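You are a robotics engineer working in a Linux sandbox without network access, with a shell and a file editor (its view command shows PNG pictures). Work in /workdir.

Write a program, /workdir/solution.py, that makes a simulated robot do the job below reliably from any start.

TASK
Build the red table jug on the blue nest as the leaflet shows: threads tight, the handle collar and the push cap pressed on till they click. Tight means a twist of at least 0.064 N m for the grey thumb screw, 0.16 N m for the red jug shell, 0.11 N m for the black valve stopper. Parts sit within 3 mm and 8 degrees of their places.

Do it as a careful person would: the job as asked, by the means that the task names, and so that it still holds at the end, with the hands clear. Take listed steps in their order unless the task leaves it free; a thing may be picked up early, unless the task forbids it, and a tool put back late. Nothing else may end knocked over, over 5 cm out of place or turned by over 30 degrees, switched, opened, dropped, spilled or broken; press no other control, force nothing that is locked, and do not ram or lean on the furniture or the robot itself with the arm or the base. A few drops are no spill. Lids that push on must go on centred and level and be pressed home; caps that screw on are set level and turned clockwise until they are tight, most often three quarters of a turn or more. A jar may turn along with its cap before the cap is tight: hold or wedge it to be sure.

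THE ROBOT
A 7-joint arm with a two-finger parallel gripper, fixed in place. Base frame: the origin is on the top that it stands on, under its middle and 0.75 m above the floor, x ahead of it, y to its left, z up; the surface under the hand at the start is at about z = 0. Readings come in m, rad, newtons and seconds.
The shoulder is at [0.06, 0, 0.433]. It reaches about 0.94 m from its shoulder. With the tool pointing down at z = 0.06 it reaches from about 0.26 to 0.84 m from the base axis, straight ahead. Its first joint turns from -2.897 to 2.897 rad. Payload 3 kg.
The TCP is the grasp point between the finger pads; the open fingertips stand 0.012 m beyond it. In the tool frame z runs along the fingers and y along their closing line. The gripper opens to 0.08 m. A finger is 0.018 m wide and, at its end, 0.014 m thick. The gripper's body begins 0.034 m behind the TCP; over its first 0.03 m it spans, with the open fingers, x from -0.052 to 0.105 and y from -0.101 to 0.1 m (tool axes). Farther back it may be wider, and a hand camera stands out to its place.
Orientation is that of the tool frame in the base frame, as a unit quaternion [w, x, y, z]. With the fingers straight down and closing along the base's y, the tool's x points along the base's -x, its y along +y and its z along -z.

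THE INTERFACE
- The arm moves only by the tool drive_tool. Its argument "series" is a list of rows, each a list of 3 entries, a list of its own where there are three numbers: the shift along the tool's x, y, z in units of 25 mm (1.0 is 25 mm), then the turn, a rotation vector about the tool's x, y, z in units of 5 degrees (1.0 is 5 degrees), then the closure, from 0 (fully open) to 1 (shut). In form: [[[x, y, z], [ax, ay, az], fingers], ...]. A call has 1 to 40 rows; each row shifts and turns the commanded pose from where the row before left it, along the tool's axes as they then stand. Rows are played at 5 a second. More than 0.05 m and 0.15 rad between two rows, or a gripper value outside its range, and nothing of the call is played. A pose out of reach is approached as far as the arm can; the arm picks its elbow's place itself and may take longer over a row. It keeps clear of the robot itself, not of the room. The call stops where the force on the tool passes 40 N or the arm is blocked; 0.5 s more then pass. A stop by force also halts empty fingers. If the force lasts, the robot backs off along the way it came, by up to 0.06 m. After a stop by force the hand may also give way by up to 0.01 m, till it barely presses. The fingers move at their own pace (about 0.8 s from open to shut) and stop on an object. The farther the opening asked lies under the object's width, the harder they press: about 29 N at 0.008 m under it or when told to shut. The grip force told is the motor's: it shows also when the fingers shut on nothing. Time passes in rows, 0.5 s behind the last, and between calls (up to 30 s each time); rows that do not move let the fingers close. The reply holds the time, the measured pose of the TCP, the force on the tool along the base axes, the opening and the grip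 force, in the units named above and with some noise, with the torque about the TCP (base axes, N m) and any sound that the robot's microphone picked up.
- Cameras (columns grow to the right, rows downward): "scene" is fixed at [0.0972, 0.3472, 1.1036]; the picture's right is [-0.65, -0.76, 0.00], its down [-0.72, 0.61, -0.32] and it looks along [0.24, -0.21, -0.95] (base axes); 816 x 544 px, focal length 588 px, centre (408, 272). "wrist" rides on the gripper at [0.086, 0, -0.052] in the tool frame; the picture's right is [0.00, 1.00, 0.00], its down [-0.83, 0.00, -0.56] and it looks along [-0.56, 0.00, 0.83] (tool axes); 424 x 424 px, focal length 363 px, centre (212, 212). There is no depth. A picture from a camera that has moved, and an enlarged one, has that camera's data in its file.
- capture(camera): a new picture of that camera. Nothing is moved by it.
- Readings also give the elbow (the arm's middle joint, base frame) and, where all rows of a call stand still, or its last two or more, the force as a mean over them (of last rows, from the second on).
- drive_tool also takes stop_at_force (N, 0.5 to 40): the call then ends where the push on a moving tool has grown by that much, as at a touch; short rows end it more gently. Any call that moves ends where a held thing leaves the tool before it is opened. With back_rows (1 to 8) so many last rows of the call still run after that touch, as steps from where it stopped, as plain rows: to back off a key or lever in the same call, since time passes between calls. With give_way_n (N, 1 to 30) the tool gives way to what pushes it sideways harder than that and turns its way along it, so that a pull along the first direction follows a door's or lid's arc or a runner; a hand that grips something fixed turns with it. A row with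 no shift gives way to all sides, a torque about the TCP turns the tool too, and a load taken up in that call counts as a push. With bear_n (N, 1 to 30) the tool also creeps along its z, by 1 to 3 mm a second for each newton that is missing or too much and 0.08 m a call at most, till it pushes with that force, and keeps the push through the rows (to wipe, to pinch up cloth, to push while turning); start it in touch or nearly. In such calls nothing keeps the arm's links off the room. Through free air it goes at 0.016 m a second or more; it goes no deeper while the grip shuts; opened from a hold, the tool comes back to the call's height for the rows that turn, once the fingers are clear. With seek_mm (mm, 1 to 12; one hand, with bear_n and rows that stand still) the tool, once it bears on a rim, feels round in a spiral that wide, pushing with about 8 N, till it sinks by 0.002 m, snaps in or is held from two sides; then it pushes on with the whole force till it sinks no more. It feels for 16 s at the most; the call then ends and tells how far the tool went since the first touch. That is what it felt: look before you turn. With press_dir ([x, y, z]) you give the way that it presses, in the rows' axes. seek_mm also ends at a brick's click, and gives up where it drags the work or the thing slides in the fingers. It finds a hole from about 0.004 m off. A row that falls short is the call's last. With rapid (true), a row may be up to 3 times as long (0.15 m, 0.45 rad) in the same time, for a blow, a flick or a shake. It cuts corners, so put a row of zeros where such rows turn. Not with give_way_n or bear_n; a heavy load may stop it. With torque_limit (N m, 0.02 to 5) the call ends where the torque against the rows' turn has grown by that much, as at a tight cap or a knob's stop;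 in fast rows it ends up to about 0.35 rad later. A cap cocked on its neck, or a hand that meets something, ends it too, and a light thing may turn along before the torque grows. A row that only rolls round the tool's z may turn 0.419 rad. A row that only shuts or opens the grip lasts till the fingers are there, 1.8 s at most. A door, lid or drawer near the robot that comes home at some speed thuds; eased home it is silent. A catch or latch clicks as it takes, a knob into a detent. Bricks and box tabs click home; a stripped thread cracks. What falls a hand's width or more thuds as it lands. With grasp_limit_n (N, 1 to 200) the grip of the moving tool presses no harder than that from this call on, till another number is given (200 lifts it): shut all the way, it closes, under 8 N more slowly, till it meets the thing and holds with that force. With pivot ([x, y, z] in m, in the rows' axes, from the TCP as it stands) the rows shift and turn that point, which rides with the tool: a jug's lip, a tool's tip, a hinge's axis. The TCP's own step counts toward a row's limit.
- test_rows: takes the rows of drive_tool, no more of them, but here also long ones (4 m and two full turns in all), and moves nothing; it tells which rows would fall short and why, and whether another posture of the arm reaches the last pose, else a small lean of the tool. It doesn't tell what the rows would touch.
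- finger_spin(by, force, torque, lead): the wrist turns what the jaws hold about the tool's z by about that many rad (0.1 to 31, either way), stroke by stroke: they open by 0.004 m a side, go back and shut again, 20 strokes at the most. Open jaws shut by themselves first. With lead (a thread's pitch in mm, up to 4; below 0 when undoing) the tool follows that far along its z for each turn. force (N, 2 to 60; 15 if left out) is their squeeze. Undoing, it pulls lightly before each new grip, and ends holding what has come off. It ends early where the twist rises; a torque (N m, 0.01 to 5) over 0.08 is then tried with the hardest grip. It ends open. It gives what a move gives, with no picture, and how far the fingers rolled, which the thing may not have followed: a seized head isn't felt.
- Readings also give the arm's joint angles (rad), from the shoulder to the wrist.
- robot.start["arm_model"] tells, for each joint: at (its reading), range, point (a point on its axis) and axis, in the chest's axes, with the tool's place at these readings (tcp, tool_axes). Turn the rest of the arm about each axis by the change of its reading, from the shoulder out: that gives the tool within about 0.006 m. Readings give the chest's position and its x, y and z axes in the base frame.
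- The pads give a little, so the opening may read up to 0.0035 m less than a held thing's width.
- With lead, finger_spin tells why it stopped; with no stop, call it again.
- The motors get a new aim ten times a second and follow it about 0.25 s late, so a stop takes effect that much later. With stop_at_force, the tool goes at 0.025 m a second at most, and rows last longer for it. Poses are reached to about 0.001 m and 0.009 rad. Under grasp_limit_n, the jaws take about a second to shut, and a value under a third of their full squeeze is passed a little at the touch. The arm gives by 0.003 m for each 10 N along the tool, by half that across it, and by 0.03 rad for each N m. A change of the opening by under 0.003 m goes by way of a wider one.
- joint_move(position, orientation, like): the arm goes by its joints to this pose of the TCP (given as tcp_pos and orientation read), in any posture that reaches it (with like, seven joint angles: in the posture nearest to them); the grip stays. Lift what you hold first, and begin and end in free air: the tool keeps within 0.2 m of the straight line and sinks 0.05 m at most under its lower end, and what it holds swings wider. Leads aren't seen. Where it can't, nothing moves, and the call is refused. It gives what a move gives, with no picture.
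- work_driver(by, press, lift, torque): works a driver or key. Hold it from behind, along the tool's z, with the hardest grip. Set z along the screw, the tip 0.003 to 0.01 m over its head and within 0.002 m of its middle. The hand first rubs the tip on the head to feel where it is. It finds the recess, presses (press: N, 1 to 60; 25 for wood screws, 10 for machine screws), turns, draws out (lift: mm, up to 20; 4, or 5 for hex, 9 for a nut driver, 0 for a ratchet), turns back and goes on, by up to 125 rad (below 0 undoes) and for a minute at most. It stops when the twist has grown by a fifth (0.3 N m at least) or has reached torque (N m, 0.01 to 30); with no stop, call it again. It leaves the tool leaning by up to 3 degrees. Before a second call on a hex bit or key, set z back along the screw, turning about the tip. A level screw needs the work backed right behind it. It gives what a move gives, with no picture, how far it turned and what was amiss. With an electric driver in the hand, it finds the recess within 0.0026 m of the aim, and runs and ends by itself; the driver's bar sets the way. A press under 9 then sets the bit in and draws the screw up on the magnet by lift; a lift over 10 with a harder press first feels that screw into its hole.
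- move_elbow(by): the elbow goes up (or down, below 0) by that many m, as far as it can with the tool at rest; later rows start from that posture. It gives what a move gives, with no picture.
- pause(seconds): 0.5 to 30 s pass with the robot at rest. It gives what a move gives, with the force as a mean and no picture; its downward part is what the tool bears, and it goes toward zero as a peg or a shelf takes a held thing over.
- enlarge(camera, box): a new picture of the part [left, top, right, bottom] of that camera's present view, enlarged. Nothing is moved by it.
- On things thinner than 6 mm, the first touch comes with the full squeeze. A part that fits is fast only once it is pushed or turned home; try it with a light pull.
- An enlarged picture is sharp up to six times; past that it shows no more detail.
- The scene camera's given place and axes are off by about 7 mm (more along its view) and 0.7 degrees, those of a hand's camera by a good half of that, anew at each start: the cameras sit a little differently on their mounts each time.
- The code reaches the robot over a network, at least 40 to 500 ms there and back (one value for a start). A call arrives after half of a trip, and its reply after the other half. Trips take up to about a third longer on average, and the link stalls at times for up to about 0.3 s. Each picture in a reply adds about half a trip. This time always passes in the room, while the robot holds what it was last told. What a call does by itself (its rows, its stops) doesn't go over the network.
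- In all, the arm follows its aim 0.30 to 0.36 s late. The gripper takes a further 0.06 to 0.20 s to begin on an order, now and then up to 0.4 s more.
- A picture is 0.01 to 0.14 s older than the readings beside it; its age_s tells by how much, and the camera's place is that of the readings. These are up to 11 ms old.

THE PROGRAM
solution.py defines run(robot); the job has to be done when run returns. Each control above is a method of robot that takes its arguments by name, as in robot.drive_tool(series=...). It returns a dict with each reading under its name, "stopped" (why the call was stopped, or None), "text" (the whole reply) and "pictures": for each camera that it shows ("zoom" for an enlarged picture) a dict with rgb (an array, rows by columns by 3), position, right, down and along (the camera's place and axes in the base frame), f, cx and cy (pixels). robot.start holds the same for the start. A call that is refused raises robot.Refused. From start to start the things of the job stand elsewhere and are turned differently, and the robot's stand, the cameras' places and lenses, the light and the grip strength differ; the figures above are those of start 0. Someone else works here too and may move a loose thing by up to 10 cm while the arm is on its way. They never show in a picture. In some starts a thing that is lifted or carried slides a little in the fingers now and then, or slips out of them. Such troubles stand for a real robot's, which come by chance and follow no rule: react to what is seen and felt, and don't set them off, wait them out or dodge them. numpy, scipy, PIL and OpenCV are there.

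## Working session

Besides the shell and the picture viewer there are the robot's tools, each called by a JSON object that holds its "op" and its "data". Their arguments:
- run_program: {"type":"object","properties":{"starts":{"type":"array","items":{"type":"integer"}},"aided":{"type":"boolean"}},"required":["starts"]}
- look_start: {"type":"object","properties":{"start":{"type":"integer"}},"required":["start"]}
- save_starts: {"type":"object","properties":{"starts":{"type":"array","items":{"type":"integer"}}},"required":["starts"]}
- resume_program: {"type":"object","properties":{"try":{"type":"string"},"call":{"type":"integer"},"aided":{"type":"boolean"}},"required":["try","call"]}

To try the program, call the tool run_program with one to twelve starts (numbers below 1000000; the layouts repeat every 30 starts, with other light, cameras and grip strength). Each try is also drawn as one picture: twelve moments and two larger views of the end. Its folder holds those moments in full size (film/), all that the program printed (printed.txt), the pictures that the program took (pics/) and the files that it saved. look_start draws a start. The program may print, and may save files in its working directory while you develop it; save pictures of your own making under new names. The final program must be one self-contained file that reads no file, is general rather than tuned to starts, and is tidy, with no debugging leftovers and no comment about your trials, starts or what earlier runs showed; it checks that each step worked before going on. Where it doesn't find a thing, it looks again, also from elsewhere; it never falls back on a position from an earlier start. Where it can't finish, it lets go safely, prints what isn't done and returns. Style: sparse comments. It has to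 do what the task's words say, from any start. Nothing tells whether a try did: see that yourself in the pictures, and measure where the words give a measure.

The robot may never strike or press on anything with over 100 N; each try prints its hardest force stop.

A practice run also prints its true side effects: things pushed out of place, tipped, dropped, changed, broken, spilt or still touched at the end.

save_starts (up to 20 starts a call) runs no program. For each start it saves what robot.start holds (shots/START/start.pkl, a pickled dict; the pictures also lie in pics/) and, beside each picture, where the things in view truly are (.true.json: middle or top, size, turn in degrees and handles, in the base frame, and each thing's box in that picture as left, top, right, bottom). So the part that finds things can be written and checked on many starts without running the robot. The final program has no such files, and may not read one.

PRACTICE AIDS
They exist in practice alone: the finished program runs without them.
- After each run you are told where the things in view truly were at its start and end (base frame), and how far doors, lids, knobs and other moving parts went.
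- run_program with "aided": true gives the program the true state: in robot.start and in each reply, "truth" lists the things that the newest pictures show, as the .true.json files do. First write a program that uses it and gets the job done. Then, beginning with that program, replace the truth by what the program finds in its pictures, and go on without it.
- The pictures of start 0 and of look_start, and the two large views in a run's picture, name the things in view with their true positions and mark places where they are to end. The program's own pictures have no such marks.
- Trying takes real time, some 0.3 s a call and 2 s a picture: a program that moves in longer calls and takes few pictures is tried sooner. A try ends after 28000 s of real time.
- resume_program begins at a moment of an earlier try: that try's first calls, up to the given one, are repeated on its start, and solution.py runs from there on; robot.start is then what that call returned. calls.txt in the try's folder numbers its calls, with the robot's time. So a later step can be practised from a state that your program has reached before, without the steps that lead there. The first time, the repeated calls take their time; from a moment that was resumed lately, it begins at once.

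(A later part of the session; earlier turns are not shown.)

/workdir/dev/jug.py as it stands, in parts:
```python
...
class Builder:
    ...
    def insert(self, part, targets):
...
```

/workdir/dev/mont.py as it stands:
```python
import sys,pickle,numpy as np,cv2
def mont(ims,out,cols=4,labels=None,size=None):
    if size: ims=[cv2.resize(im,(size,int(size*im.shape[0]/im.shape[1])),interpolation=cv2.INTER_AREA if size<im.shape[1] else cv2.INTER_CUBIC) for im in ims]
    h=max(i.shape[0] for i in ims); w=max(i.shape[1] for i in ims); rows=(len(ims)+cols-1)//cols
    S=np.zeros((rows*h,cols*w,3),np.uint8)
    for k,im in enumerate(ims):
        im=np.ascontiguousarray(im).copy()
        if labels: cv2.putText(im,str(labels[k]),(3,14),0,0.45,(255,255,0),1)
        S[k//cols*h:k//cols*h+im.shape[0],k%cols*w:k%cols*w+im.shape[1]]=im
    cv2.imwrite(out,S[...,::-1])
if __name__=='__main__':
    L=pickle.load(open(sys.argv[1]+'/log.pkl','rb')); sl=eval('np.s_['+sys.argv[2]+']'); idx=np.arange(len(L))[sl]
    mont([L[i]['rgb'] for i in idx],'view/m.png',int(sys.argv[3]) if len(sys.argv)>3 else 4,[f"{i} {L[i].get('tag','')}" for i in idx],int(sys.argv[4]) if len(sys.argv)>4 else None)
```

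```bash
cd /workdir && cat src/j_hands.py
```

```text
# ---------------------------------------------------------------- picking, placing, turning

def squared(views, pose, angles):
    """The foot's pose, turned by that angle at which the square over its socket lies best on the edges seen."""
    body, square = (Shape(solid) for solid in FOOT.shape.solids)
    places, scores = [pose @ Pose(R=yawed(angle)) for angle in angles], []
    for place in places:
        traces = [Trace(view, square, place, MM, screens=[(body, place)]) for view in views]
        support = sum(trace.support(np.zeros(len(trace.points)), 0.4 * MM) for trace in traces)
        scores.append(support / max(sum(len(trace.points) for trace in traces), 1))
    return places[np.argmax(ndimage.gaussian_filter1d(scores, 1.5) + 0.05 * (angles == 0))]


class Hands:
    def __init__(self, eyes):
        self.eyes, self.mover, self.arm, self.room = eyes, eyes.mover, eyes.arm, eyes.mover.room
        self.planner = Planner(self.mover)
        self.part = self.hold = self.edges = self.down = self.mount = None
        self.screwed, self.last_try = 0.0, self.arm.pose.R

    def pick(self, part, hold):
        arm, self.last_try = self.arm, self.room.pose(part).R @ hold.tool.R
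        pose = self.approach(part, hold)
        arm.grip()
        tool = pose.inverse() @ arm.pose
        tool.p += tool.R[:, 1] * (tool.R[:, 1] @ (hold.spot - tool.p))
        width = hold.width if hold.width <= part.width else max(arm.width, 9 * MM)
        self.part, self.hold, self.screwed = part, replace(hold, tool=tool, width=width), 0.0
        del self.room.things[part]
        self.feel()
        self.take_note()
        self.mover.slide(arm.pose.raised(Planner.LIFT), step=0.012)
        self.review()

    def approach(self, part, hold):
        """Brings the open fingers round the part, looking twice on the way, since it may be moved meanwhile."""
        arm, views = self.arm, []
        pose = first = self.room.pose(part)
        arm.open_to(hold.opening)
        self.mover.travel((pose @ hold.stance).backed(Planner.BACK), self.planner.reach(pose @ hold.stance))
        rise, loose = (0, 0) if first.p[2] == 0 else (0.7 * MM, 0.02)
        spin = 0.02 if part in (FOOT, COLLAR) or first.tilt > 0.1 else 0
        for play, back in ((4 * MM, 22 * MM), (1.5 * MM, 3 * MM)):
            views.append(self.eyes.shoot(pose @ part.shape.middle, max(3 * part.shape.span, 0.08)))
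            pose, score = refit(views, part.shape, pose, [play, play, rise, loose, loose, spin], screens=self.room.near(pose.p, part))
            log('sight', part.name, (pose.p - first.p) / MM, pose.p / MM, score, 0.0)  #D
            if score < 0.34 or np.linalg.norm(pose.p - first.p) > 6 * MM:
                raise Gone(f"the {part.name} has moved")
            if arm.glide((pose @ hold.stance).backed(back), stop_at_force=7)["stopped"]:
                raise Gone(f"the hand met something at the {part.name}")
        arm.settle(pose @ hold.stance)
        if arm.pose.gap(pose @ hold.stance)[0] > 2.5 * MM:
            raise NoWay(f"the hand can't get to the {part.name}")
        return pose

    @property
    def holding(self):
        return self.part is not None and -5 * MM < self.arm.width - self.hold.width < 2.5 * MM

    @property
    def carried(self):
        return self.arm.pose @ self.hold.tool.inverse()

    def feel(self):
        if not self.holding:
            raise Gone(f"the {self.part.name} isn't in the fingers")

    def seatings(self, view, shape, play, swings=(0,), way=-UP):
        """Fits of the held part, from where it is thought to sit and swung from there about the closing line.
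        Great changes count against a fit, most of all shifts off the way that the part is urged."""
        frame = Pose(self.carried @ self.hold.spot, self.arm.pose.R)
        for swing in swings:
            guess = frame @ Pose(R=turn([0, swing, 0])) @ frame.inverse() @ self.carried
            found, score = refit([view], shape, guess, np.maximum(play, [0.4 * MM] * 3 + [0.002] * 3), frame)
            shift = found @ self.hold.spot - frame.p
            aside = max(np.linalg.norm(shift - way * max(shift @ way, 0)) - 2 * MM, 0)
            yield Find(score - 2 * np.linalg.norm(shift) - 80 * aside - 0.15 * found.gap(self.carried)[1], found)

    def reseat(self, pose):
        """Takes the pose for that of the held part, but keeps it midway between the fingers."""
        across = self.arm.pose.R[:, 1]
        aside = across @ (pose @ self.hold.spot - self.carried @ self.hold.spot)
        self.hold.tool = pose.shifted(-aside * across).inverse() @ self.arm.pose
        self.mover.load = self.hold.tool.inverse() @ self.part.shape.skin

    def take_note(self):
        """Notes how the part sits and looks between the fingers."""
        view, shape = self.eyes.shoot(), self.part.shape
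        self.down, self.mount = -self.arm.pose.R[2], self.arm.pose.inverse() @ view.camera
        find = best(self.seatings(view, shape, np.r_[2 * MM * (1 - np.abs(self.down)) * [1, 0, 1], 0, 0, 0]))
        log('grip', self.part.name, (find.pose.p - self.carried.p) / MM, find.score, self.arm.width / MM, 'at', self.carried.p / MM)  #D
        self.reseat(find.pose if find.score > 0.36 else self.carried)
        self.edges = as_seen(view, shape, self.carried) or shape

    def review(self, pushed=False):
        """Compares how the part sits between the fingers with how it sat. It may have sunk or been pushed up, swung or spun."""
        self.feel()
        part, view, tool = self.part, self.eyes.shoot(), self.arm.pose
        down, self.down, view.camera = unit(self.down - tool.R[2]), -tool.R[2], tool @ self.mount
        spin = 0.1 * np.abs(self.hold.tool.R[2]) * (part is COLLAR)
        play = np.r_[(2 + 8 * np.abs(down)) * MM * [1, 0, 1], spin + [0, 0.06, 0]]
        for shape in (self.edges, part.shape):
            still = best(self.seatings(view, shape, np.zeros(6)))
            find = best(self.seatings(view, shape, play, np.arange(-3, 4) * 0.1, UP if pushed else tool.R @ down))
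            shift, angle = find.pose.gap(self.carried)
            log('held', part.name, (find.pose.p - self.carried.p) / MM, np.degrees(angle), find.score, still.score, self.arm.width / MM, 'at', self.carried.p / MM)  #D
            if find.score > max(0.38, still.score + 0.07) and shift + 0.03 * angle > 1.2 * MM:
                log('SLID', part.name, (find.pose.p - self.carried.p) / MM, np.degrees(angle))  #D
                self.reseat(find.pose)
            if max(find.score, still.score) > 0.46:
                break
        if part is FOOT:
            self.reseat(squared([view], self.carried, np.radians(np.arange(-12, 13) * 1.5)))

    def bring(self, targets, height):
        """Carries the part to this height over the best of the targets, and returns that one."""
        for grace in (0, 2 * MM):
            _, target, joints = self.planner.landing(self.part, self.hold, targets, height, grace)
            if target is not None:
                break
        else:
            raise NoWay(f"no room to set the {self.part.name} down")
        self.mover.travel((target @ self.hold.tool).raised(height + 12 * MM), joints)
        self.review()
        self.hover(target, height)
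        return target

    def hover(self, target, height):
        self.arm.settle((target @ self.hold.tool).raised(height))
        self.feel()

    def lower(self, height, step=1.2 * MM, force=4):
        """Goes down till the part is at this height or touches something; tells whether it touched."""
        stopped = self.arm.glide(self.arm.pose.raised(height - self.carried.p[2]), step=step, stop_at_force=force)["stopped"]
        self.feel()
        return bool(stopped)

    def bear(self, force, rows=None, **options):
        """Pushes down, during the rows or else for a moment."""
        reply = self.arm.drive(rows or [self.arm.row()] * 6, bear_n=force, press_dir=(-self.arm.pose.R[2]).tolist(), **options)
        if not rows: log('bear', force, self.arm.pose.p / MM, self.arm.force)  #D
        return reply

    def release(self):
        arm, part = self.arm, self.part
        self.room.put(part, self.carried)
        arm.open_to(self.hold.opening if part is COLLAR else self.hold.width + 7 * MM)
        self.part, self.mover.load = None, np.zeros((0, 3))
        self.mover.slide(arm.pose.backed(35 * MM), step=0.015)

    def let_go(self):
        """Opens the fingers and draws back, whatever state they are in."""
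        arm = self.arm
        if arm.closure == 1:
            arm.open_to(min(arm.width + 10 * MM, 0.08))
        self.part, self.mover.load = None, np.zeros((0, 3))
        back = arm.pose.backed(40 * MM)
        if self.room.clearance(back @ hand(arm.width)) >= min(self.room.clearance(arm.pose @ hand(arm.width)), 5 * MM):
            arm.glide(back, step=0.015)

    def press(self, part):
        """Presses on the part's top with the fingertips till it clicks."""
        arm, tool = self.arm, self.planner.poke(part)
        arm.open_to(max(part.width - 25 * MM, 0))
        self.mover.travel(tool.raised(25 * MM))
        arm.settle(tool.raised(6 * MM))
        arm.glide(tool.raised(-6 * MM), step=1.2 * MM, stop_at_force=4)
        for force in (10, 18, 28):
            if not arm.latched:
                self.bear(force)
        self.mover.slide(arm.pose.raised(30 * MM))

    def torque(self, point, readings):
        """The mean torque about a point."""
        arm = self.arm
        return np.mean([arm.rest()["torque"] + np.cross(arm.pose.p - point, arm.force) for _ in range(readings)], 0)

    def twist(self, axis, readings):
        return self.torque(axis, readings)[2]

    def lead(self, rim):
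        """The way to move a part that has landed on one side of a rim at this height, or None if torque and force don't tell."""
        side = np.cross(UP, self.torque(np.r_[self.carried.p[:2], rim], 3)) * (-1 if self.part in PLUGS else 1)
        push = self.arm.force * [1, 1, 0]
        log('lead', side / max(self.arm.force[2], 0.1) / MM, self.arm.force)  #D
        way = unit(side) * (np.linalg.norm(side) > 0.035) + unit(push) * (np.linalg.norm(push) > 1.2)
        return unit(way) if np.linalg.norm(way) > 0.7 and self.arm.force[2] > 1.5 else None

    def screw(self, part, stroke):
        """Turns the part clockwise, stroke by stroke, till it is tight."""
        arm, (_, aim, pitch, length) = self.arm, THREADS[part]
        opening = part.width + 9 * MM
        arm.open_to(opening)
        self.mover.travel(stroke.tool.raised(35 * MM))
        zero, snug, limit = self.twist(stroke.axis, 5), False, max(self.screwed, length) + 1.2 * TAU
        while self.screwed < limit:
            grip = stroke.tool.raised(max(length - self.screwed, 0) * pitch / TAU + MM)
            if arm.glide(grip, stop_at_force=7)["stopped"]:
                raise Trouble(f"the fingers met something at the {part.name}")
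            arm.settle(grip)
            arm.grip()
            if abs(arm.width - part.width) > 4 * MM:
                raise Gone(f"the {part.name} isn't in the fingers")
            if not snug:
                rows, angle = [arm.row()] * 2, 0.0
                while angle < stroke.angle:
                    step = np.interp(self.screwed + angle - length, (-1.2, -0.8, 0.9, 1.5), (0.14, 0.035, 0.035, 0.07))
                    rows.append(arm.row(*stroke.step(step)))
                    angle += step
                snug = bool(self.bear(4, rows, torque_limit=max(0.55 * aim, 0.09))["stopped"])
                log('stroke', self.screwed, stroke.done(arm.pose), stroke.angle, arm.pose.p / MM, arm.force, arm.reply['torque'], snug)  #D
            tight, snug = self.tighten(part, stroke, zero) if snug else (False, False)
            angle = stroke.done(arm.pose)
            self.screwed += angle
            arm.open_to(opening)
            if tight:
                return self.mover.slide(arm.pose.raised(35 * MM), step=0.015)
            self.mover.slide(arm.pose.raised(grip.p[2] + 2 * MM - arm.pose.p[2]))
            count = int(np.ceil(abs(angle) / (0.35 if stroke.tool.tilt > 3.1 else 0.14))) or 1
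            arm.drive([arm.row(*stroke.step(-angle / count))] * count)
            self.mover.check()
        raise Trouble(f"the {part.name} doesn't get tight")

    def tighten(self, part, stroke, zero):
        """Goes on in small steps, measuring the twist; tells whether the part is tight, and whether it is still snug."""
        arm, (asked, aim, _, _), twists = self.arm, THREADS[part], [0.0]
        while stroke.done(arm.pose) < stroke.angle + 0.12:
            arm.drive([arm.row(*stroke.step(0.012 if twists[-1] > 0.04 else 0.02))])
            twists.append(self.twist(stroke.axis, 2) - zero)
            if twists[-1] > aim:
                twists[-1] = 0.4 * twists[-1] + 0.6 * (self.twist(stroke.axis, 3) - zero)
            tight = twists[-1] > aim or (len(twists) > 12 and min(twists[-12:]) > 1.2 * asked) or "pop" in arm.sounds
            if tight or (len(twists) > 12 and max(twists[-6:]) < 0.05):
                log('tight' if tight else 'slack', self.screwed + stroke.done(arm.pose), np.array(twists), zero)  #D
                return tight, False
        log('steps', np.array(twists))  #D
        return False, True
```

```bash
cd /workdir && cat src/g_find.py src/d_parts.py; head -c 600 runs/036_start214/calls.txt; ls runs/036_start214/pics | wc -l; ls runs/036_start214/pics | tail -4; cat dev/pics.py
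```

```text
# ---------------------------------------------------------------- finding things

class Patch:
    """One colour's fit round a point of a view, scaled to cells of a given size."""

    def __init__(self, view, thing, point, half, cell):
        self.view, self.shape, self.glossy = view, thing.shape, thing.colour == "steel"
        self.origin, self.scale, self.count = view.project(point), view.grain(point) / cell, int(half / cell)
        pixels = self.origin + grid((0, 0), self.count, 1, 0)[..., 1::-1] / self.scale
        self.fit = view.colour(thing.colour, pixels).astype(np.float32)
        self.clear = cv2.blur(view.shows(pixels).astype(np.float32), (int(1.3 * self.shape.span / cell),) * 2)

    def cells(self, points):
        return (self.view.project(points) - self.origin) * self.scale + self.count

    def stamp(self, pose):
        """Weights that are positive on the shape's picture and negative round it."""
        points, normals = self.shape.surface
        cells = self.cells(pose @ points) - self.cells(pose @ self.shape.core)
        half = int(np.abs(cells).max()) + 6
        columns, rows = np.rint(cells + half).astype(int).T
        whole, body = np.zeros((2, 2 * half + 1, 2 * half + 1), np.uint8)
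        whole[rows, columns] = 1
        shown = slice(None)
        if self.glossy:
            sight, normals = unit(self.view.camera.p - pose.p), normals @ pose.R.T
            shown = (normals @ sight > 0) & (2 * (normals @ sight) * normals[:, 2] > sight[2])
        body[rows[shown], columns[shown]] = 1
        whole, body = (cv2.morphologyEx(mask, cv2.MORPH_CLOSE, np.ones((3, 3))) for mask in (whole, body))
        halo = cv2.dilate(whole, np.ones((9, 9))) - cv2.dilate(whole, np.ones((2, 2)))
        return (body / max(body.sum(), 1) - halo / halo.sum()).astype(np.float32)

    def likeness(self, pose, shifts):
        """How well the shape matches at each shift from the pose; NaN where it is out of view."""
        cells = self.cells(pose @ self.shape.core + shifts)[None]
        scores = cv2.filter2D(self.fit, -1, self.stamp(pose), borderType=cv2.BORDER_CONSTANT)
        return np.where(sample(self.clear, cells)[0] > 0.85, sample(scores, cells)[0], np.nan)


def consensus(scores):
    """The mean over the views that see a place, without the worst of them, which may be blocked."""
    ranked, count = -np.sort(-scores, 0), np.isfinite(scores).sum(0)
    used = np.minimum(count, np.maximum(np.ceil(0.7 * count), 2))
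    taken = np.arange(len(scores)).reshape(-1, *[1] * count.ndim) < used
    return np.where(taken, ranked, 0).sum(0) / (used + 0.4)


def showing(views, point, most=7):
    """The views that show the point best."""
    views = [view for view in views if view.shows(view.project(point))]
    return sorted(views, key=lambda view: view.grain(point) * (1 + np.abs(view.project(point) / view.size - 0.5).max()))[:most]


def blobs(views, thing, places, upright):
    """The places of a grid that show most of the thing's colour, the best first."""
    cell, points = np.linalg.norm(places[1, 0] - places[0, 0]), thing.shape.surface[0]
    if upright:
        height, radii = thing.mark, np.linalg.norm(points[np.abs(points[:, 2] - thing.mark) < 3 * MM, :2], axis=1)
        inner, outer = radii.min() * (thing in (RING, GASKET)) - cell / 2, radii.max()
    else:
        inner, outer = -1, thing.shape.high[1]
        height = min(outer, thing.shape.high[2] / 2 + 0.01)
    plans = [view.plan(thing.colour, places + UP * height) for view in views]
    plan = consensus(np.array([np.where(seen, fit, np.nan) for fit, seen in plans], np.float32))
    scores = smeared(plan, disc(outer, cell, inner)) - 0.7 * smeared(plan, disc(outer + 0.016, cell, outer + 0.005))
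    tops = (scores == ndimage.maximum_filter(scores, int(2 * min(outer, 0.03) / cell) + 3)) & (scores > 0.04)
    return places[tops][np.argsort(-scores[tops])]


@dataclass
class Find:
    score: float
    pose: Pose


def best(finds):
    return max(finds, key=lambda find: find.score, default=Find(0.0, None))


def leading(finds, count, apart=0.0):
    """The best finds, each turned against those before it by at least an angle."""
    kept = []
    for find in sorted(finds, key=lambda find: -find.score):
        if len(kept) < count and all(find.pose.gap(other.pose)[1] >= apart for other in kept):
            kept.append(find)
    return kept


class Search:
    """Matches a thing's outline to the views round a point."""

    def __init__(self, views, thing, point, half):
        self.shape, self.point, self.half = thing.shape, point, half
        self.cell = max(self.shape.span / 26, 1.4 * MM)
        reach = np.linalg.norm(self.shape.skin - self.shape.core, axis=1).max()
        self.patches = [Patch(view, thing, point, 1.2 * (half + reach) + 0.015, self.cell) for view in showing(views, point)]

    def match(self, pose, half, lifts=(0,)):
        if not self.patches:
            return Find(0.0, pose)
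        shifts = np.vstack([grid((0, 0), half, self.cell, lift).reshape(-1, 3) for lift in lifts])
        scores = consensus(np.array([patch.likeness(pose, shifts) for patch in self.patches]))
        return Find(scores.max(), pose.shifted(shifts[scores.argmax()]))

    def lying(self, axes, lifts=(0,)):
        return self.match(self.shape.resting(axes, self.point), self.half, lifts)

    def climb(self, find, *steps):
        """Turns and shifts the match as long as that betters it."""
        for step in steps:
            for _ in range(5):
                core = find.pose @ self.shape.core
                poses = [Pose(core, turn(step * axis) @ find.pose.R) @ Pose(-self.shape.core) for axis in np.r_[np.eye(3), -np.eye(3)]]
                poses = [pose.raised(max(-(pose @ self.shape.skin)[:, 2].min(), 0)) for pose in poses]
                found = best(self.match(pose, 3 * self.cell, np.arange(-1, 3) * self.cell) for pose in poses)
                if found.score <= find.score:
                    break
                find = found
        return find

    def any_way(self, rests):
        """The best matches for lying in one of these ways at any heading, also on top of something."""
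        finds = [self.lying(yawed(yaw) @ axes, (0, 0.006, 0.012, 0.02)) for axes in rests
                 for yaw in ([0] if self.shape.round and abs(axes[2, 2]) > 0.99 else np.arange(20) * TAU / 20)]
        finds = leading(finds, 4, 0.6)
        return finds if self.shape.round else leading([self.climb(find, 0.2, 0.1) for find in finds], 2, 0.3)


def confirm(views, thing, find, play, room):
    """Fits a find's edges, and adds the share of them that is seen to its score."""
    views, pose = showing(views, find.pose @ thing.shape.core, 5), find.pose
    if not views:
        return Find(0.0, pose)
    for widening in (2.5 if thing.colour == "steel" else 1, 1):
        pose, score = refit(views, thing.shape, pose, play * np.repeat([widening, 1], 3), screens=room.near(pose.p, thing))
    return Find(find.score + score, pose)
# ---------------------------------------------------------------- the jug and the bench (mm)

class Thing:
    """mark: the height of a section that shows its colour from all sides."""

    def __init__(self, name, colour, mark, *solids):
        self.name, self.colour, self.mark, self.shape = name, colour, mark * MM, Shape(*solids)


class Part(Thing):
    """seat: the height of its foot in the jug. entry: how far it slides in.
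    band: the height and width at which it is pinched, and how far that spot lies beyond the TCP."""

    def __init__(self, name, colour, seat, entry, band, *solids):
        super().__init__(name, colour, band[0], *solids)
        self.seat, self.entry = seat * MM, entry * MM
        self.spot, self.width, self.depth = np.array(band) * MM
        self.pinches = [(Pose(UP * self.spot), self.width, self.depth, 0.0)]
        self.top = solids[0].top


FOOT = Part("jug foot", "black", 12, 6, (18, 31, 6),
            Lathe((0, 0), (42.5, 0), (44.3, 2.1), (45.5, 10.5), (45.9, 16.6), (43.2, 17.5), (43.2, 24.9), (42, 26.6), (39.9, 26.6),
                  (39.9, 6.7), (38, 4.7), (15.8, 4.7), (15.8, 22.2), (10.7, 22.2), (10.7, 11.3), (0, 11.3), plain=(5, 11, 14)),
            Block((-17.1, -17.1, 0), (17.1, 17.1, 10.3)))
SCREW = Part("thumb screw", "grey", 25.3, 11, (17, 31, 8),
             Lathe((0, 0), (9.1, 0), (9.1, 9.4), (16.1, 9.4), (15.8, 19.2), (15.1, 20.5), (5, 20.5), (5, 23.8), (4, 25.3), (0, 25.3),
                   plain=(4,)))
CUSHION = Part("cushion", "brown", 45.5, 5, (12, 57, 5),
               Lathe((5.4, 0.8), (27.3, 0), (28.6, 1.6), (28.6, 19.1), (26.1, 19.1), (26.1, 7), (5.4, 7), plain=(5,)))
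LINER = Part("glass liner", "steel", 51.8, 14, (104, 37, 3),
             Lathe((0, 0), (25, 0), (27.3, 10.5), (34.8, 33.3), (35.1, 50), (34.6, 70), (28.5, 83.2), (18.6, 92), (18.5, 112.2),
                   (14.5, 112.2), (14.5, 80), (0, 80), plain=(10,)))
GASKET = Part("neck gasket", "white", 156.2, 8.5, (6, 44, 8.5),
              Lathe((18.7, 1), (22.1, 0), (22.1, 10), (21, 11.2), (14.4, 11.2), (14.4, 8.2), (18.7, 8.2)))
SHELL = Part("jug shell", "red", 28, 138, (134, 51, 3),
             Lathe((44.5, 0), (46.4, 0.6), (48.7, 24), (48.6, 50.5), (45.5, 80.7), (40, 103.8), (31.1, 121.6), (25.6, 121.6),
                   (25.6, 142.6), (14.5, 142.6), (14.5, 138), (23, 138), (23, 119), (38, 100), (44.5, 50), plain=(10,)))
RING = Part("trim ring", "yellow", 149.3, 21, (4.5, 59, 9), Lathe((26.3, 0), (29.5, 0), (29.5, 9.2), (26.3, 9.2)))
STRAINER = Part("tea strainer", "steel", 135.2, 36, (41, 36.4, 8),
                Lathe((0, 0), (12.8, 0), (13.1, 35.8), (18, 35.8), (18.1, 45.5), (16.9, 45.5), (16.9, 37.5), (12.5, 37.5),
                      (12.2, 2.2), (0, 2.2)))
HANDLE = Rod((-28, 0, 22.7, 5.7), (-45, 0, 29.5, 5.7), (-67, 0, 19, 5.7), (-76, 0, -6.4, 5.7), (-76, 0, -42, 5.7),
             (-71, 0, -68.5, 5.7))
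SPOUT = (Rod((29, 7, 30, 5.5), (49.4, 2.5, 34.8, 1.7)), Rod((29, -7, 30, 5.5), (49.4, -2.5, 34.8, 1.7)),
         Rod((29, 0, 26.5, 5.5), (47, 0, 32.5, 1.7)))
COLLAR = Part("handle collar", "black", 158, 22, (23, 59, 3),
              Lathe((27, 0), (29.5, 0), (29.5, 34.8), (18.8, 34.8), (18.8, 14.6), (27, 14.6), plain=(5,)), HANDLE, *SPOUT)
SNAGS = Shape(HANDLE, *SPOUT)
STOPPER = Part("valve stopper", "black", 182.4, 10, (18, 48.4, 7),
               Lathe((4.6, 0), (16.8, 0.4), (16.8, 11.3), (24.4, 11.3), (24.1, 22.5), (10, 22.8), (9.7, 28.6), (7.7, 28.6),
                     (7.4, 22.4), (4.6, 22.4)))
PIN = Part("valve pin", "yellow", 187.3, 24, (26.5, 14, 8),
           Lathe((0, 0), (3, 0), (3.9, 1.3), (3.9, 18.5), (7, 18.5), (7, 29.6), (6.1, 30.6), (0, 30.6)))
CAP = Part("push cap", "red", 205.7, 12, (11, 28.8, 6),
           Lathe((0, 0), (13.2, 0), (14.5, 0.8), (14.5, 15.1), (13.1, 17.2), (0, 17.8), plain=(3,)))

# Each part in the leaflet's order, with the part that it is centred on.
STEPS = {FOOT: None, SCREW: FOOT, CUSHION: SCREW, LINER: CUSHION, GASKET: LINER, SHELL: FOOT, RING: SHELL,
         STRAINER: SHELL, COLLAR: SHELL, STOPPER: COLLAR, PIN: STOPPER, CAP: PIN}
# How far above its seat a part rests before it is screwed down or clicked on.
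PROUD = {SCREW: 3.8 * MM, SHELL: 4.7 * MM, STOPPER: 2.8 * MM, COLLAR: 2 * MM, CAP: 5 * MM}
# How far a part is left to drop, as the fingertips can't follow it all the way.
DROPS = {PIN: 2.4 * MM}
# The twist asked for, the twist aimed at (N m), the pitch and the thread's length in radians.
THREADS = {SCREW: (0.064, 0.13, 1.5 * MM, 12.4), SHELL: (0.16, 0.25, 3 * MM, 9.2), STOPPER: (0.11, 0.16, 2.5 * MM, 5.8)}
CLICKS = (COLLAR, CAP)
# Parts that go into an opening; the others go over something.
PLUGS = (SCREW, LINER, STRAINER, STOPPER, PIN)
# Parts that slide on the mat without tipping over.
SQUAT = (CUSHION, GASKET, RING, STOPPER, CAP)

RING.pinches += [(Pose(UP * height * MM), RING.width, RING.depth, 0.2) for height in (5.6, 6.6)]
COLLAR.pinches += [(Pose(UP * height * MM), COLLAR.width, 0, 0.1) for height in (5, 9, 12)]
COLLAR.pinches += [(Pose((a + b) / 2, turn([0, np.arctan2(*(a - b)[::2]), 0])), 11.4 * MM, 3 * MM, 0.9)
                   for a, b in zip(HANDLE.knots[1:], HANDLE.knots[2:])]
# Rough holds for a toppled part: from any side, the closing fingers swing it into line.
PIN.pinches += [(Pose(UP * PIN.top / 2, turn([0, -tilt, 0])), 32 * MM, 8.5 * MM, 1.0) for tilt in (1.41, 1.57)]
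STRAINER.pinches += [(Pose(UP * STRAINER.top / 2, turn([0, -1.43, 0])), 54 * MM, 5 * MM, 1.0)]

BOLTS = np.array([(x, y, 16.1) for x in (-53, 53) for y in (-53, 53)]) * MM
NEST = Shape(Block((-65, -65, 0), (65, 65, 11.8), 2), Block((-11, -11, 0), (11, 11, 17.8)),
             Marks(*[circle(4.85 * MM, z, 18, (x, y)) for x, y, z in BOLTS]))
POST = Thing("post", "white", 8, Lathe((0, 0), (25, 0), (25, 96), (0, 96)), Block((-42, -42, 0), (42, 42, 8)))
LEAFLET = Shape(Wedge(*[(x, y, z) for x in (-213, 213) for y, z in ((-4, 0), (148, 270), (196, 270), (196, 0))]))
# The leaflet's front edge, its sides and the frame printed along them.
SHEET = Shape(Marks(segment(*np.array([(-210, 0, 0), (210, 0, 0)]) * MM),
                    *[segment(*np.array([(x, 0, 0), (x, 152, 263)]) * MM) for x in (-212, -201, 201, 212)]))
STAND = Shape(Block((-190, -130, 0), (145, 220, 100)))
POLE = Shape(Rod((-150, 170, 0, 35), (-150, 170, 1500, 35)))
COLUMN = Shape(Rod((50, 0, 100, 100), (60, 0, 430, 90)))
1 1.7 s joint_move
2 2.6 s drive_tool
3 2.7 s capture
4 6.5 s joint_move
5 7.5 s drive_tool
6 7.5 s capture
7 10.1 s joint_move
8 11.0 s drive_tool
9 11.1 s capture
10 13.0 s joint_move
11 13.9 s drive_tool
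12 13.9 s capture
13 15.9 s joint_move
14 16.9 s drive_tool
15 16.9 s capture
16 19.8 s joint_move
17 20.8 s drive_tool
18 20.8 s capture
19 22.4 s joint_move
20 23.3 s drive_tool
21 23.4 s capture
22 25.8 s joint_move
23 26.7 s drive_tool
24 26.8 s capture
25 33.0 s joint_move
26 33.9 s drive_tool
27 34.0 s capture
28 36.3 s joint_move
29 37.2 s drive_tool
30 37.3 s capture
31 39.5 s joint316
943_wrist.json
943_wrist.png
973_wrist.json
973_wrist.png
import sys,pickle,glob,json,cv2,numpy as np
sys.path.insert(0,'/workdir/dev')
from mont import mont
def entries(run):
    run='/workdir/runs/'+run
    L=pickle.load(open(run+'/log.pkl','rb')); F=sorted(glob.glob(run+'/pics/*.png'),key=lambda f:int(f.split('/')[-1].split('_')[0]))
    F=[f for f in F if not f.split('/')[-1].startswith('000')]
    for l,f in zip(L,F): l['file']=f
    return L
def picture(f):
    j=json.load(open(f[:-4]+'.json')); j['rgb']=cv2.imread(f)[...,::-1].copy(); return j
def view(l,jug,tint=None):
    v=jug.View(picture(l['file']),jug.Pose(*l['cor']),l['width'])
    if tint is not None: v.balance[:2]=tint
    return v
if __name__=='__main__':
    L=[l for l in entries(sys.argv[1]) if int(sys.argv[2])<=l['n']<=int(sys.argv[3])]
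    mont([picture(l['file'])['rgb'] for l in L],'/workdir/view/m.png',int(sys.argv[4]) if len(sys.argv)>4 else 4,[str(l['n']) for l in L],int(sys.argv[5]) if len(sys.argv)>5 else 300)
```

```bash
cd /workdir && cat > dev/raw.py <<'E'
"""raw.py RUN from to cols size [step]: montage of a run's pictures by call number (no log needed)."""
import sys,glob,cv2
sys.path.insert(0,'/workdir/dev')
from mont import mont
run='/workdir/runs/'+sys.argv[1]
T={int(l.split()[0]):l.split()[1] for l in open(run+'/calls.txt') if l[0].isdigit()}
F=sorted(((int(f.split('/')[-1].split('_')[0]),f) for f in glob.glob(run+'/pics/*.png')))
F=[(n,f) for n,f in F if int(sys.argv[2])<=n<=int(sys.argv[3])][::int(sys.argv[6]) if len(sys.argv)>6 else 1]
print([n for n,f in F])
mont([cv2.imread(f)[...,::-1].copy() for n,f in F],'/workdir/view/m.png',int(sys.argv[4]),[f"{n} {T.get(n,'')}" for n,f in F],int(sys.argv[5]))
E
ls runs/036_start214/pics | grep png | sort -n | tr '\n' ' '; cat runs/036_start214/pics/973_wrist.json; tail -3 runs/036_start214/calls.txt
```

```text
000_scene.png 000_wrist.png 003_wrist.png 007_wrist.png 010_wrist.png 014_wrist.png 017_wrist.png 021_wrist.png 024_wrist.png 028_wrist.png 032_wrist.png 035_wrist.png 039_wrist.png 042_wrist.png 046_wrist.png 049_wrist.png 053_wrist.png 056_wrist.png 060_wrist.png 063_wrist.png 067_wrist.png 071_wrist.png 074_wrist.png 078_wrist.png 082_wrist.png 086_wrist.png 090_zoom.png 093_zoom.png 097_zoom.png 100_zoom.png 104_zoom.png 107_zoom.png 111_zoom.png 116_wrist.png 118_wrist.png 126_wrist.png 128_wrist.png 132_wrist.png 149_zoom.png 152_zoom.png 158_zoom.png 161_zoom.png 168_wrist.png 170_wrist.png 175_wrist.png 191_zoom.png 194_zoom.png 198_zoom.png 201_zoom.png 283_zoom.png 286_zoom.png 292_zoom.png 294_wrist.png 301_wrist.png 303_wrist.png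 307_wrist.png 323_zoom.png 326_zoom.png 330_zoom.png 333_zoom.png 339_wrist.png 341_wrist.png 348_wrist.png 350_wrist.png 354_wrist.png 370_zoom.png 373_zoom.png 377_zoom.png 379_zoom.png 387_wrist.png 389_wrist.png 393_wrist.png 409_wrist.png 453_zoom.png 456_zoom.png 460_zoom.png 463_zoom.png 467_wrist.png 469_wrist.png 476_wrist.png 478_wrist.png 481_wrist.png 505_zoom.png 509_zoom.png 618_zoom.png 621_zoom.png 626_zoom.png 628_zoom.png 635_wrist.png 637_wrist.png 641_wrist.png 655_wrist.png 665_zoom.png 668_zoom.png 672_zoom.png 674_zoom.png 681_wrist.png 683_wrist.png 687_wrist.png 703_zoom.png 706_zoom.png 710_wrist.png 712_wrist.png 719_wrist.png 721_wrist.png 731_wrist.png 734_wrist.png 737_wrist.png 740_wrist.png 743_zoom.png 746_zoom.png 749_zoom.png 752_zoom.png 758_wrist.png 760_wrist.png 767_wrist.png 769_wrist.png 774_wrist.png 785_zoom.png 788_zoom.png 791_zoom.png 794_zoom.png 799_wrist.png 801_wrist.png 808_wrist.png 810_wrist.png 815_wrist.png 830_wrist.png 872_wrist.png 905_wrist.png 943_wrist.png 973_wrist.png 1007_wrist.png 1010_wrist.png 1014_zoom.png 1016_zoom.png 1023_wrist.png 1025_wrist.png 1029_wrist.png 1044_zoom.png 1047_zoom.png 1146_zoom.png 1149_zoom.png 1153_zoom.png 1155_zoom.png 1162_wrist.png 1164_wrist.png 1168_wrist.png 1179_wrist.png 1190_zoom.png 1193_zoom.png 1197_zoom.png 1199_zoom.png 1206_wrist.png 1208_wrist.png 1212_wrist.png 1228_zoom.png 1232_zoom.png {"position": [0.469, 0.1023, 0.273], "right": [0.1902, 0.9817, 0.0056], "down": [0.5547, -0.1029, -0.8257], "along": [-0.8101, 0.1601, -0.564], "f": 362.8, "cx": 212.0, "cy": 212.0, "age_s": 0.108}1170 1585.1 s drive_tool
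1171 1585.2 s enlarge
1172 1586.8 s drive_tool
```

```bash
cd /workdir && python3 dev/raw.py 036_start214 710 1010 7 220
```

```text
[710, 712, 719, 721, 731, 734, 737, 740, 743, 746, 749, 752, 758, 760, 767, 769, 774, 785, 788, 791, 794, 799, 801, 808, 810, 815, 830, 872, 905, 943, 973, 1007, 1010]
```

View /workdir/view/m.png

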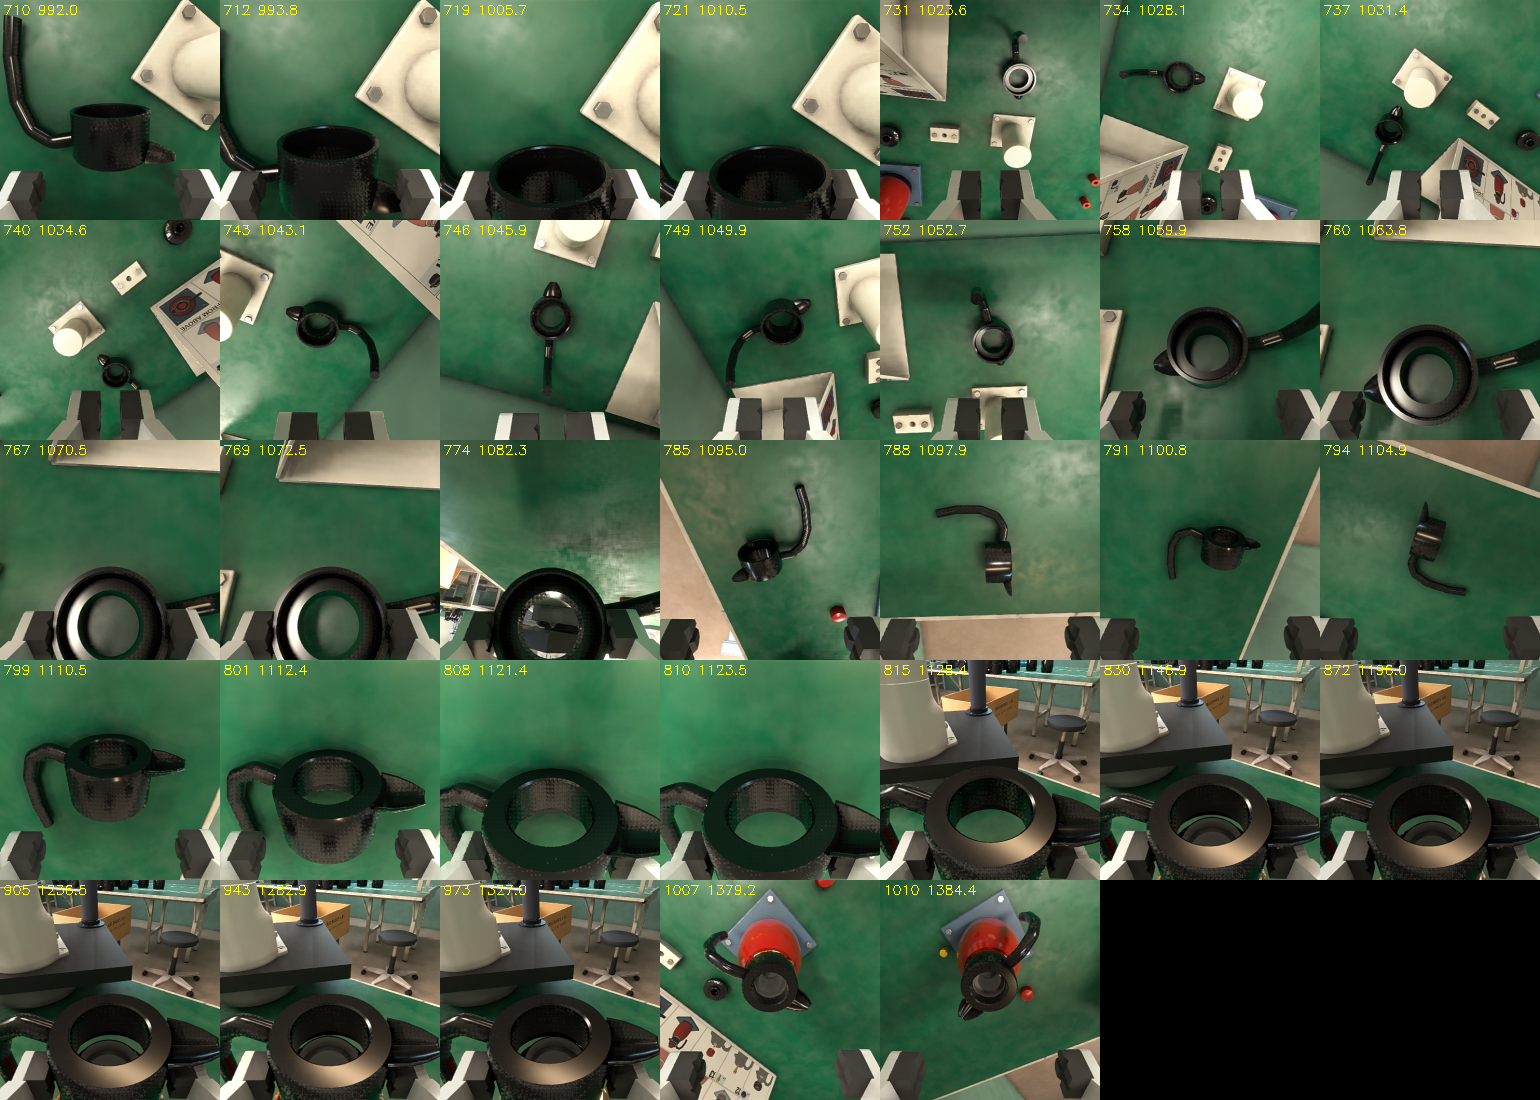

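```bash
cd /workdir && for n in 815 830 872 905 943 973; do cat runs/036_start214/pics/${n}_wrist.json | cut -c1-160; echo; done; ls runs/036_start215/pics | grep png | sort -n | tail -n +88 | tr '\n' ' '; echo; ls runs/036_start216/pics | grep png | sort -n | tail -n +88 | tr '\n' ' '
```

```text
{"position": [0.4652, 0.1061, 0.293], "right": [0.1561, 0.9877, -0.005], "down": [0.5494, -0.091, -0.8306], "along": [-0.8209, 0.127, -0.5569], "f": 362.8, "cx"

{"position": [0.4683, 0.1039, 0.272], "right": [0.2007, 0.9796, 0.0021], "down": [0.5528, -0.1115, -0.8258], "along": [-0.8088, 0.1669, -0.564], "f": 362.8, "cx

{"position": [0.4665, 0.1052, 0.2731], "right": [0.1927, 0.9813, -0.0027], "down": [0.5523, -0.1108, -0.8263], "along": [-0.8111, 0.1578, -0.5633], "f": 362.8, 

{"position": [0.4669, 0.1065, 0.2727], "right": [0.193, 0.9812, 0.0003], "down": [0.5509, -0.108, -0.8275], "along": [-0.812, 0.1599, -0.5614], "f": 362.8, "cx"

{"position": [0.4687, 0.1062, 0.2718], "right": [0.1991, 0.9799, 0.0015], "down": [0.5542, -0.1114, -0.8249], "along": [-0.8083, 0.1651, -0.5653], "f": 362.8, "

{"position": [0.469, 0.1023, 0.273], "right": [0.1902, 0.9817, 0.0056], "down": [0.5547, -0.1029, -0.8257], "along": [-0.8101, 0.1601, -0.564], "f": 362.8, "cx"

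608_zoom.png 733_zoom.png 736_zoom.png 740_zoom.png 742_zoom.png 749_wrist.png 751_wrist.png 755_wrist.png 775_zoom.png 778_zoom.png 782_zoom.png 784_zoom.png 791_wrist.png 793_wrist.png 797_wrist.png 813_zoom.png 816_zoom.png 820_zoom.png 822_zoom.png 829_wrist.png 831_wrist.png 835_wrist.png 850_zoom.png 854_zoom.png 858_wrist.png 860_wrist.png 867_wrist.png 869_wrist.png 874_wrist.png 889_wrist.png 911_zoom.png 915_zoom.png 919_wrist.png 921_wrist.png 928_wrist.png 930_wrist.png 934_wrist.png 952_zoom.png 955_zoom.png 959_wrist.png 961_wrist.png 968_wrist.png 970_wrist.png 974_wrist.png 989_wrist.png 998_zoom.png 1001_zoom.png 1005_wrist.png 1007_wrist.png 1014_wrist.png 1016_wrist.png 1020_wrist.png 1031_wrist.png 1065_zoom.png 1068_zoom.png 1072_wrist.png 1074_wrist.png 1081_wrist.png 1083_wrist.png 1087_wrist.png 1105_wrist.png 1149_wrist.png 1162_zoom.png 1166_zoom.png 1170_wrist.png 1172_wrist.png 1179_wrist.png 1181_wrist.png 1185_wrist.png 1203_zoom.png 1206_zoom.png 1210_wrist.png 1212_wrist.png 1219_wrist.png 1221_wrist.png 1226_wrist.png 1244_zoom.png 1247_zoom.png 1251_wrist.png 1253_wrist.png 1260_wrist.png 1262_wrist.png 1266_wrist.png 1278_zoom.png 1281_zoom.png 1286_wrist.png 1288_wrist.png 1295_wrist.png 1297_wrist.png 1301_wrist.png 1318_zoom.png 1321_zoom.png 1325_wrist.png 1327_wrist.png 1334_wrist.png 1336_wrist.png 1340_wrist.png 1351_zoom.png 1354_zoom.png 1358_wrist.png 1360_wrist.png 1367_wrist.png 1369_wrist.png 1373_wrist.png 1388_wrist.png 1425_wrist.png 1457_wrist.png 1480_zoom.png 1483_zoom.png 1487_wrist.png 1489_wrist.png 1496_wrist.png 1498_wrist.png 1503_wrist.png 1512_wrist.png 1550_wrist.png 1584_wrist.png 1623_wrist.png 1643_zoom.png 1646_zoom.png 1650_wrist.png 1652_wrist.png 1658_wrist.png 1660_wrist.png 1664_wrist.png 1680_zoom.png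 1683_zoom.png 1687_wrist.png 1689_wrist.png 1696_wrist.png 1698_wrist.png 1702_wrist.png 1719_zoom.png 1722_zoom.png 1726_wrist.png 1728_wrist.png 1735_wrist.png 1737_wrist.png 1741_wrist.png 1757_zoom.png 1761_zoom.png 1765_wrist.png 1767_wrist.png 1774_wrist.png 1776_wrist.png 1780_wrist.png 1797_wrist.png 1818_zoom.png 1821_zoom.png 
661_zoom.png 665_zoom.png 667_zoom.png 674_wrist.png 676_wrist.png 680_wrist.png 698_zoom.png 701_zoom.png 705_zoom.png 707_zoom.png 714_wrist.png 716_wrist.png 720_wrist.png 736_zoom.png 739_zoom.png 743_wrist.png 745_wrist.png 752_wrist.png 754_wrist.png 759_wrist.png 770_wrist.png 813_wrist.png 831_wrist.png 834_wrist.png 837_wrist.png 840_wrist.png 847_wrist.png 850_wrist.png 853_wrist.png 856_wrist.png 859_wrist.png 862_wrist.png 865_wrist.png 868_wrist.png 871_zoom.png 874_zoom.png 878_zoom.png 881_zoom.png 884_wrist.png 887_zoom.png 890_wrist.png 893_wrist.png 896_wrist.png 899_wrist.png 902_wrist.png 905_wrist.png 908_wrist.png 912_wrist.png 915_wrist.png 918_wrist.png 921_wrist.png 924_wrist.png 927_wrist.png 930_wrist.png 934_zoom.png 937_wrist.png 940_zoom.png 943_zoom.png 950_zoom.png 953_zoom.png 956_wrist.png 959_wrist.png 962_wrist.png 965_wrist.png 968_wrist.png 971_wrist.png 974_wrist.png 977_wrist.png 980_wrist.png 983_wrist.png 986_wrist.png 989_wrist.png 992_wrist.png 997_wrist.png 1000_zoom.png 1003_zoom.png 1006_zoom.png 1010_zoom.png 1013_zoom.png 1016_wrist.png 
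```

```bash
cd /workdir && python3 dev/raw.py 036_start215 858 1250 9 172
```

```text
[858, 860, 867, 869, 874, 889, 911, 915, 919, 921, 928, 930, 934, 952, 955, 959, 961, 968, 970, 974, 989, 998, 1001, 1005, 1007, 1014, 1016, 1020, 1031, 1065, 1068, 1072, 1074, 1081, 1083, 1087, 1105, 1149, 1162, 1166, 1170, 1172, 1179, 1181, 1185, 1203, 1206, 1210, 1212, 1219, 1221, 1226, 1244, 1247]
```

View /workdir/view/m.png

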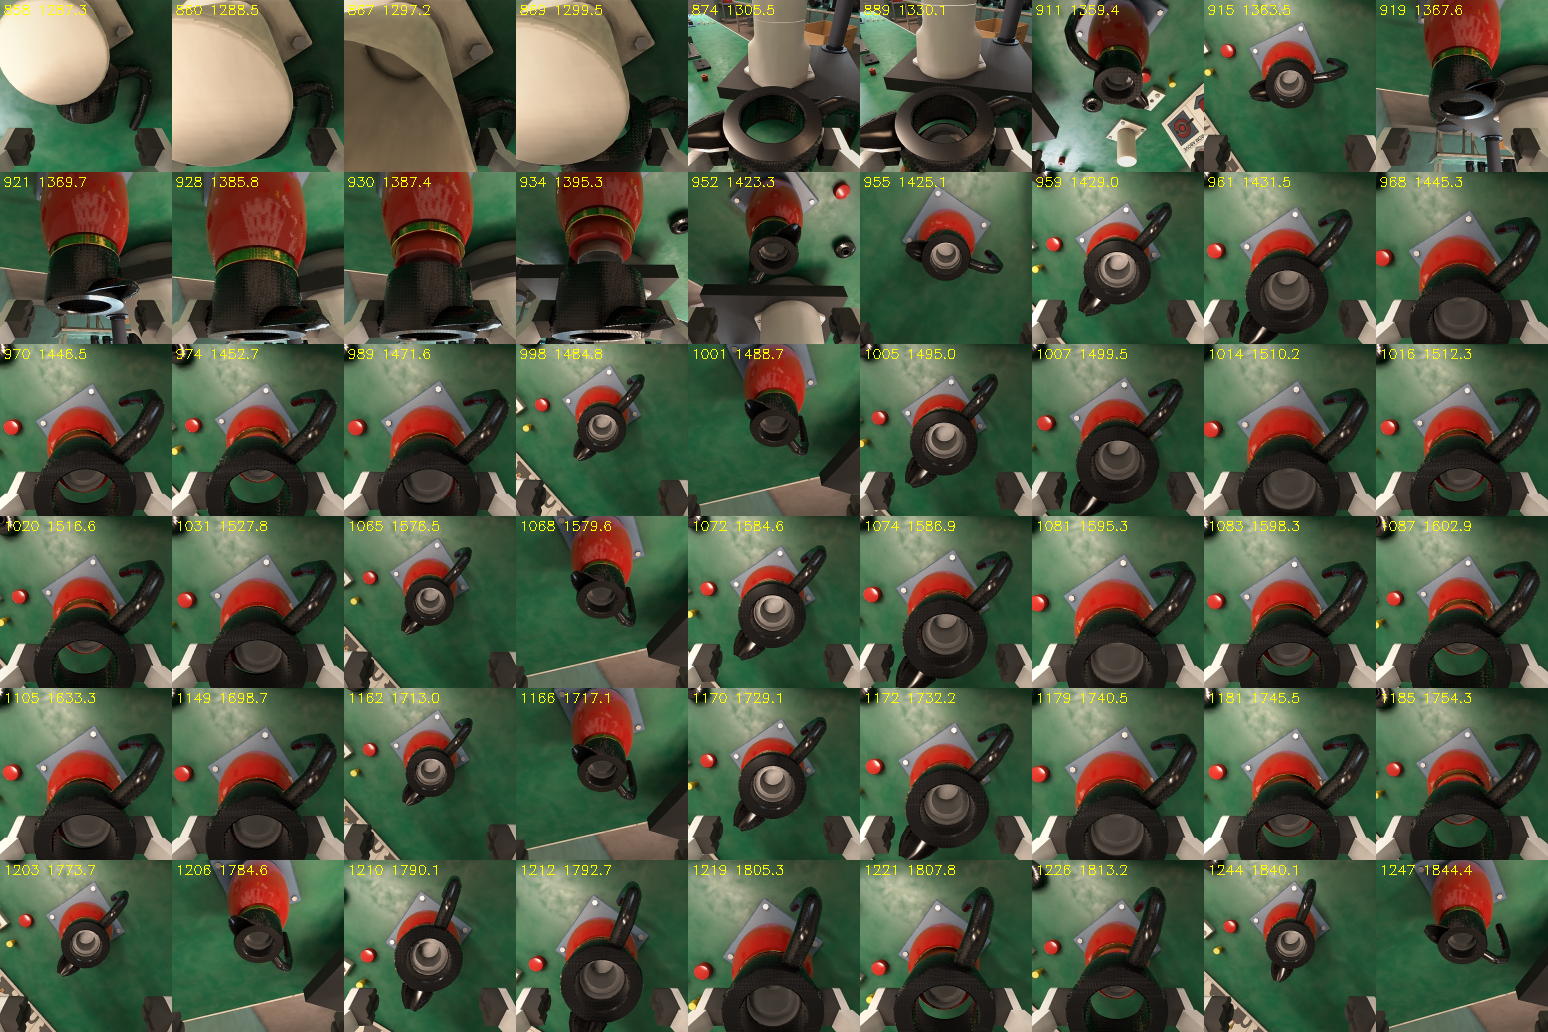

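```bash
cd /workdir && python3 dev/raw.py 036_start216 743 1020 9 172
```

```text
[743, 745, 752, 754, 759, 770, 813, 831, 834, 837, 840, 847, 850, 853, 856, 859, 862, 865, 868, 871, 874, 878, 881, 884, 887, 890, 893, 896, 899, 902, 905, 908, 912, 915, 918, 921, 924, 927, 930, 934, 937, 940, 943, 950, 953, 956, 959, 962, 965, 968, 971, 974, 977, 980, 983, 986, 989, 992, 997, 1000, 1003, 1006, 1010, 1013, 1016]
```

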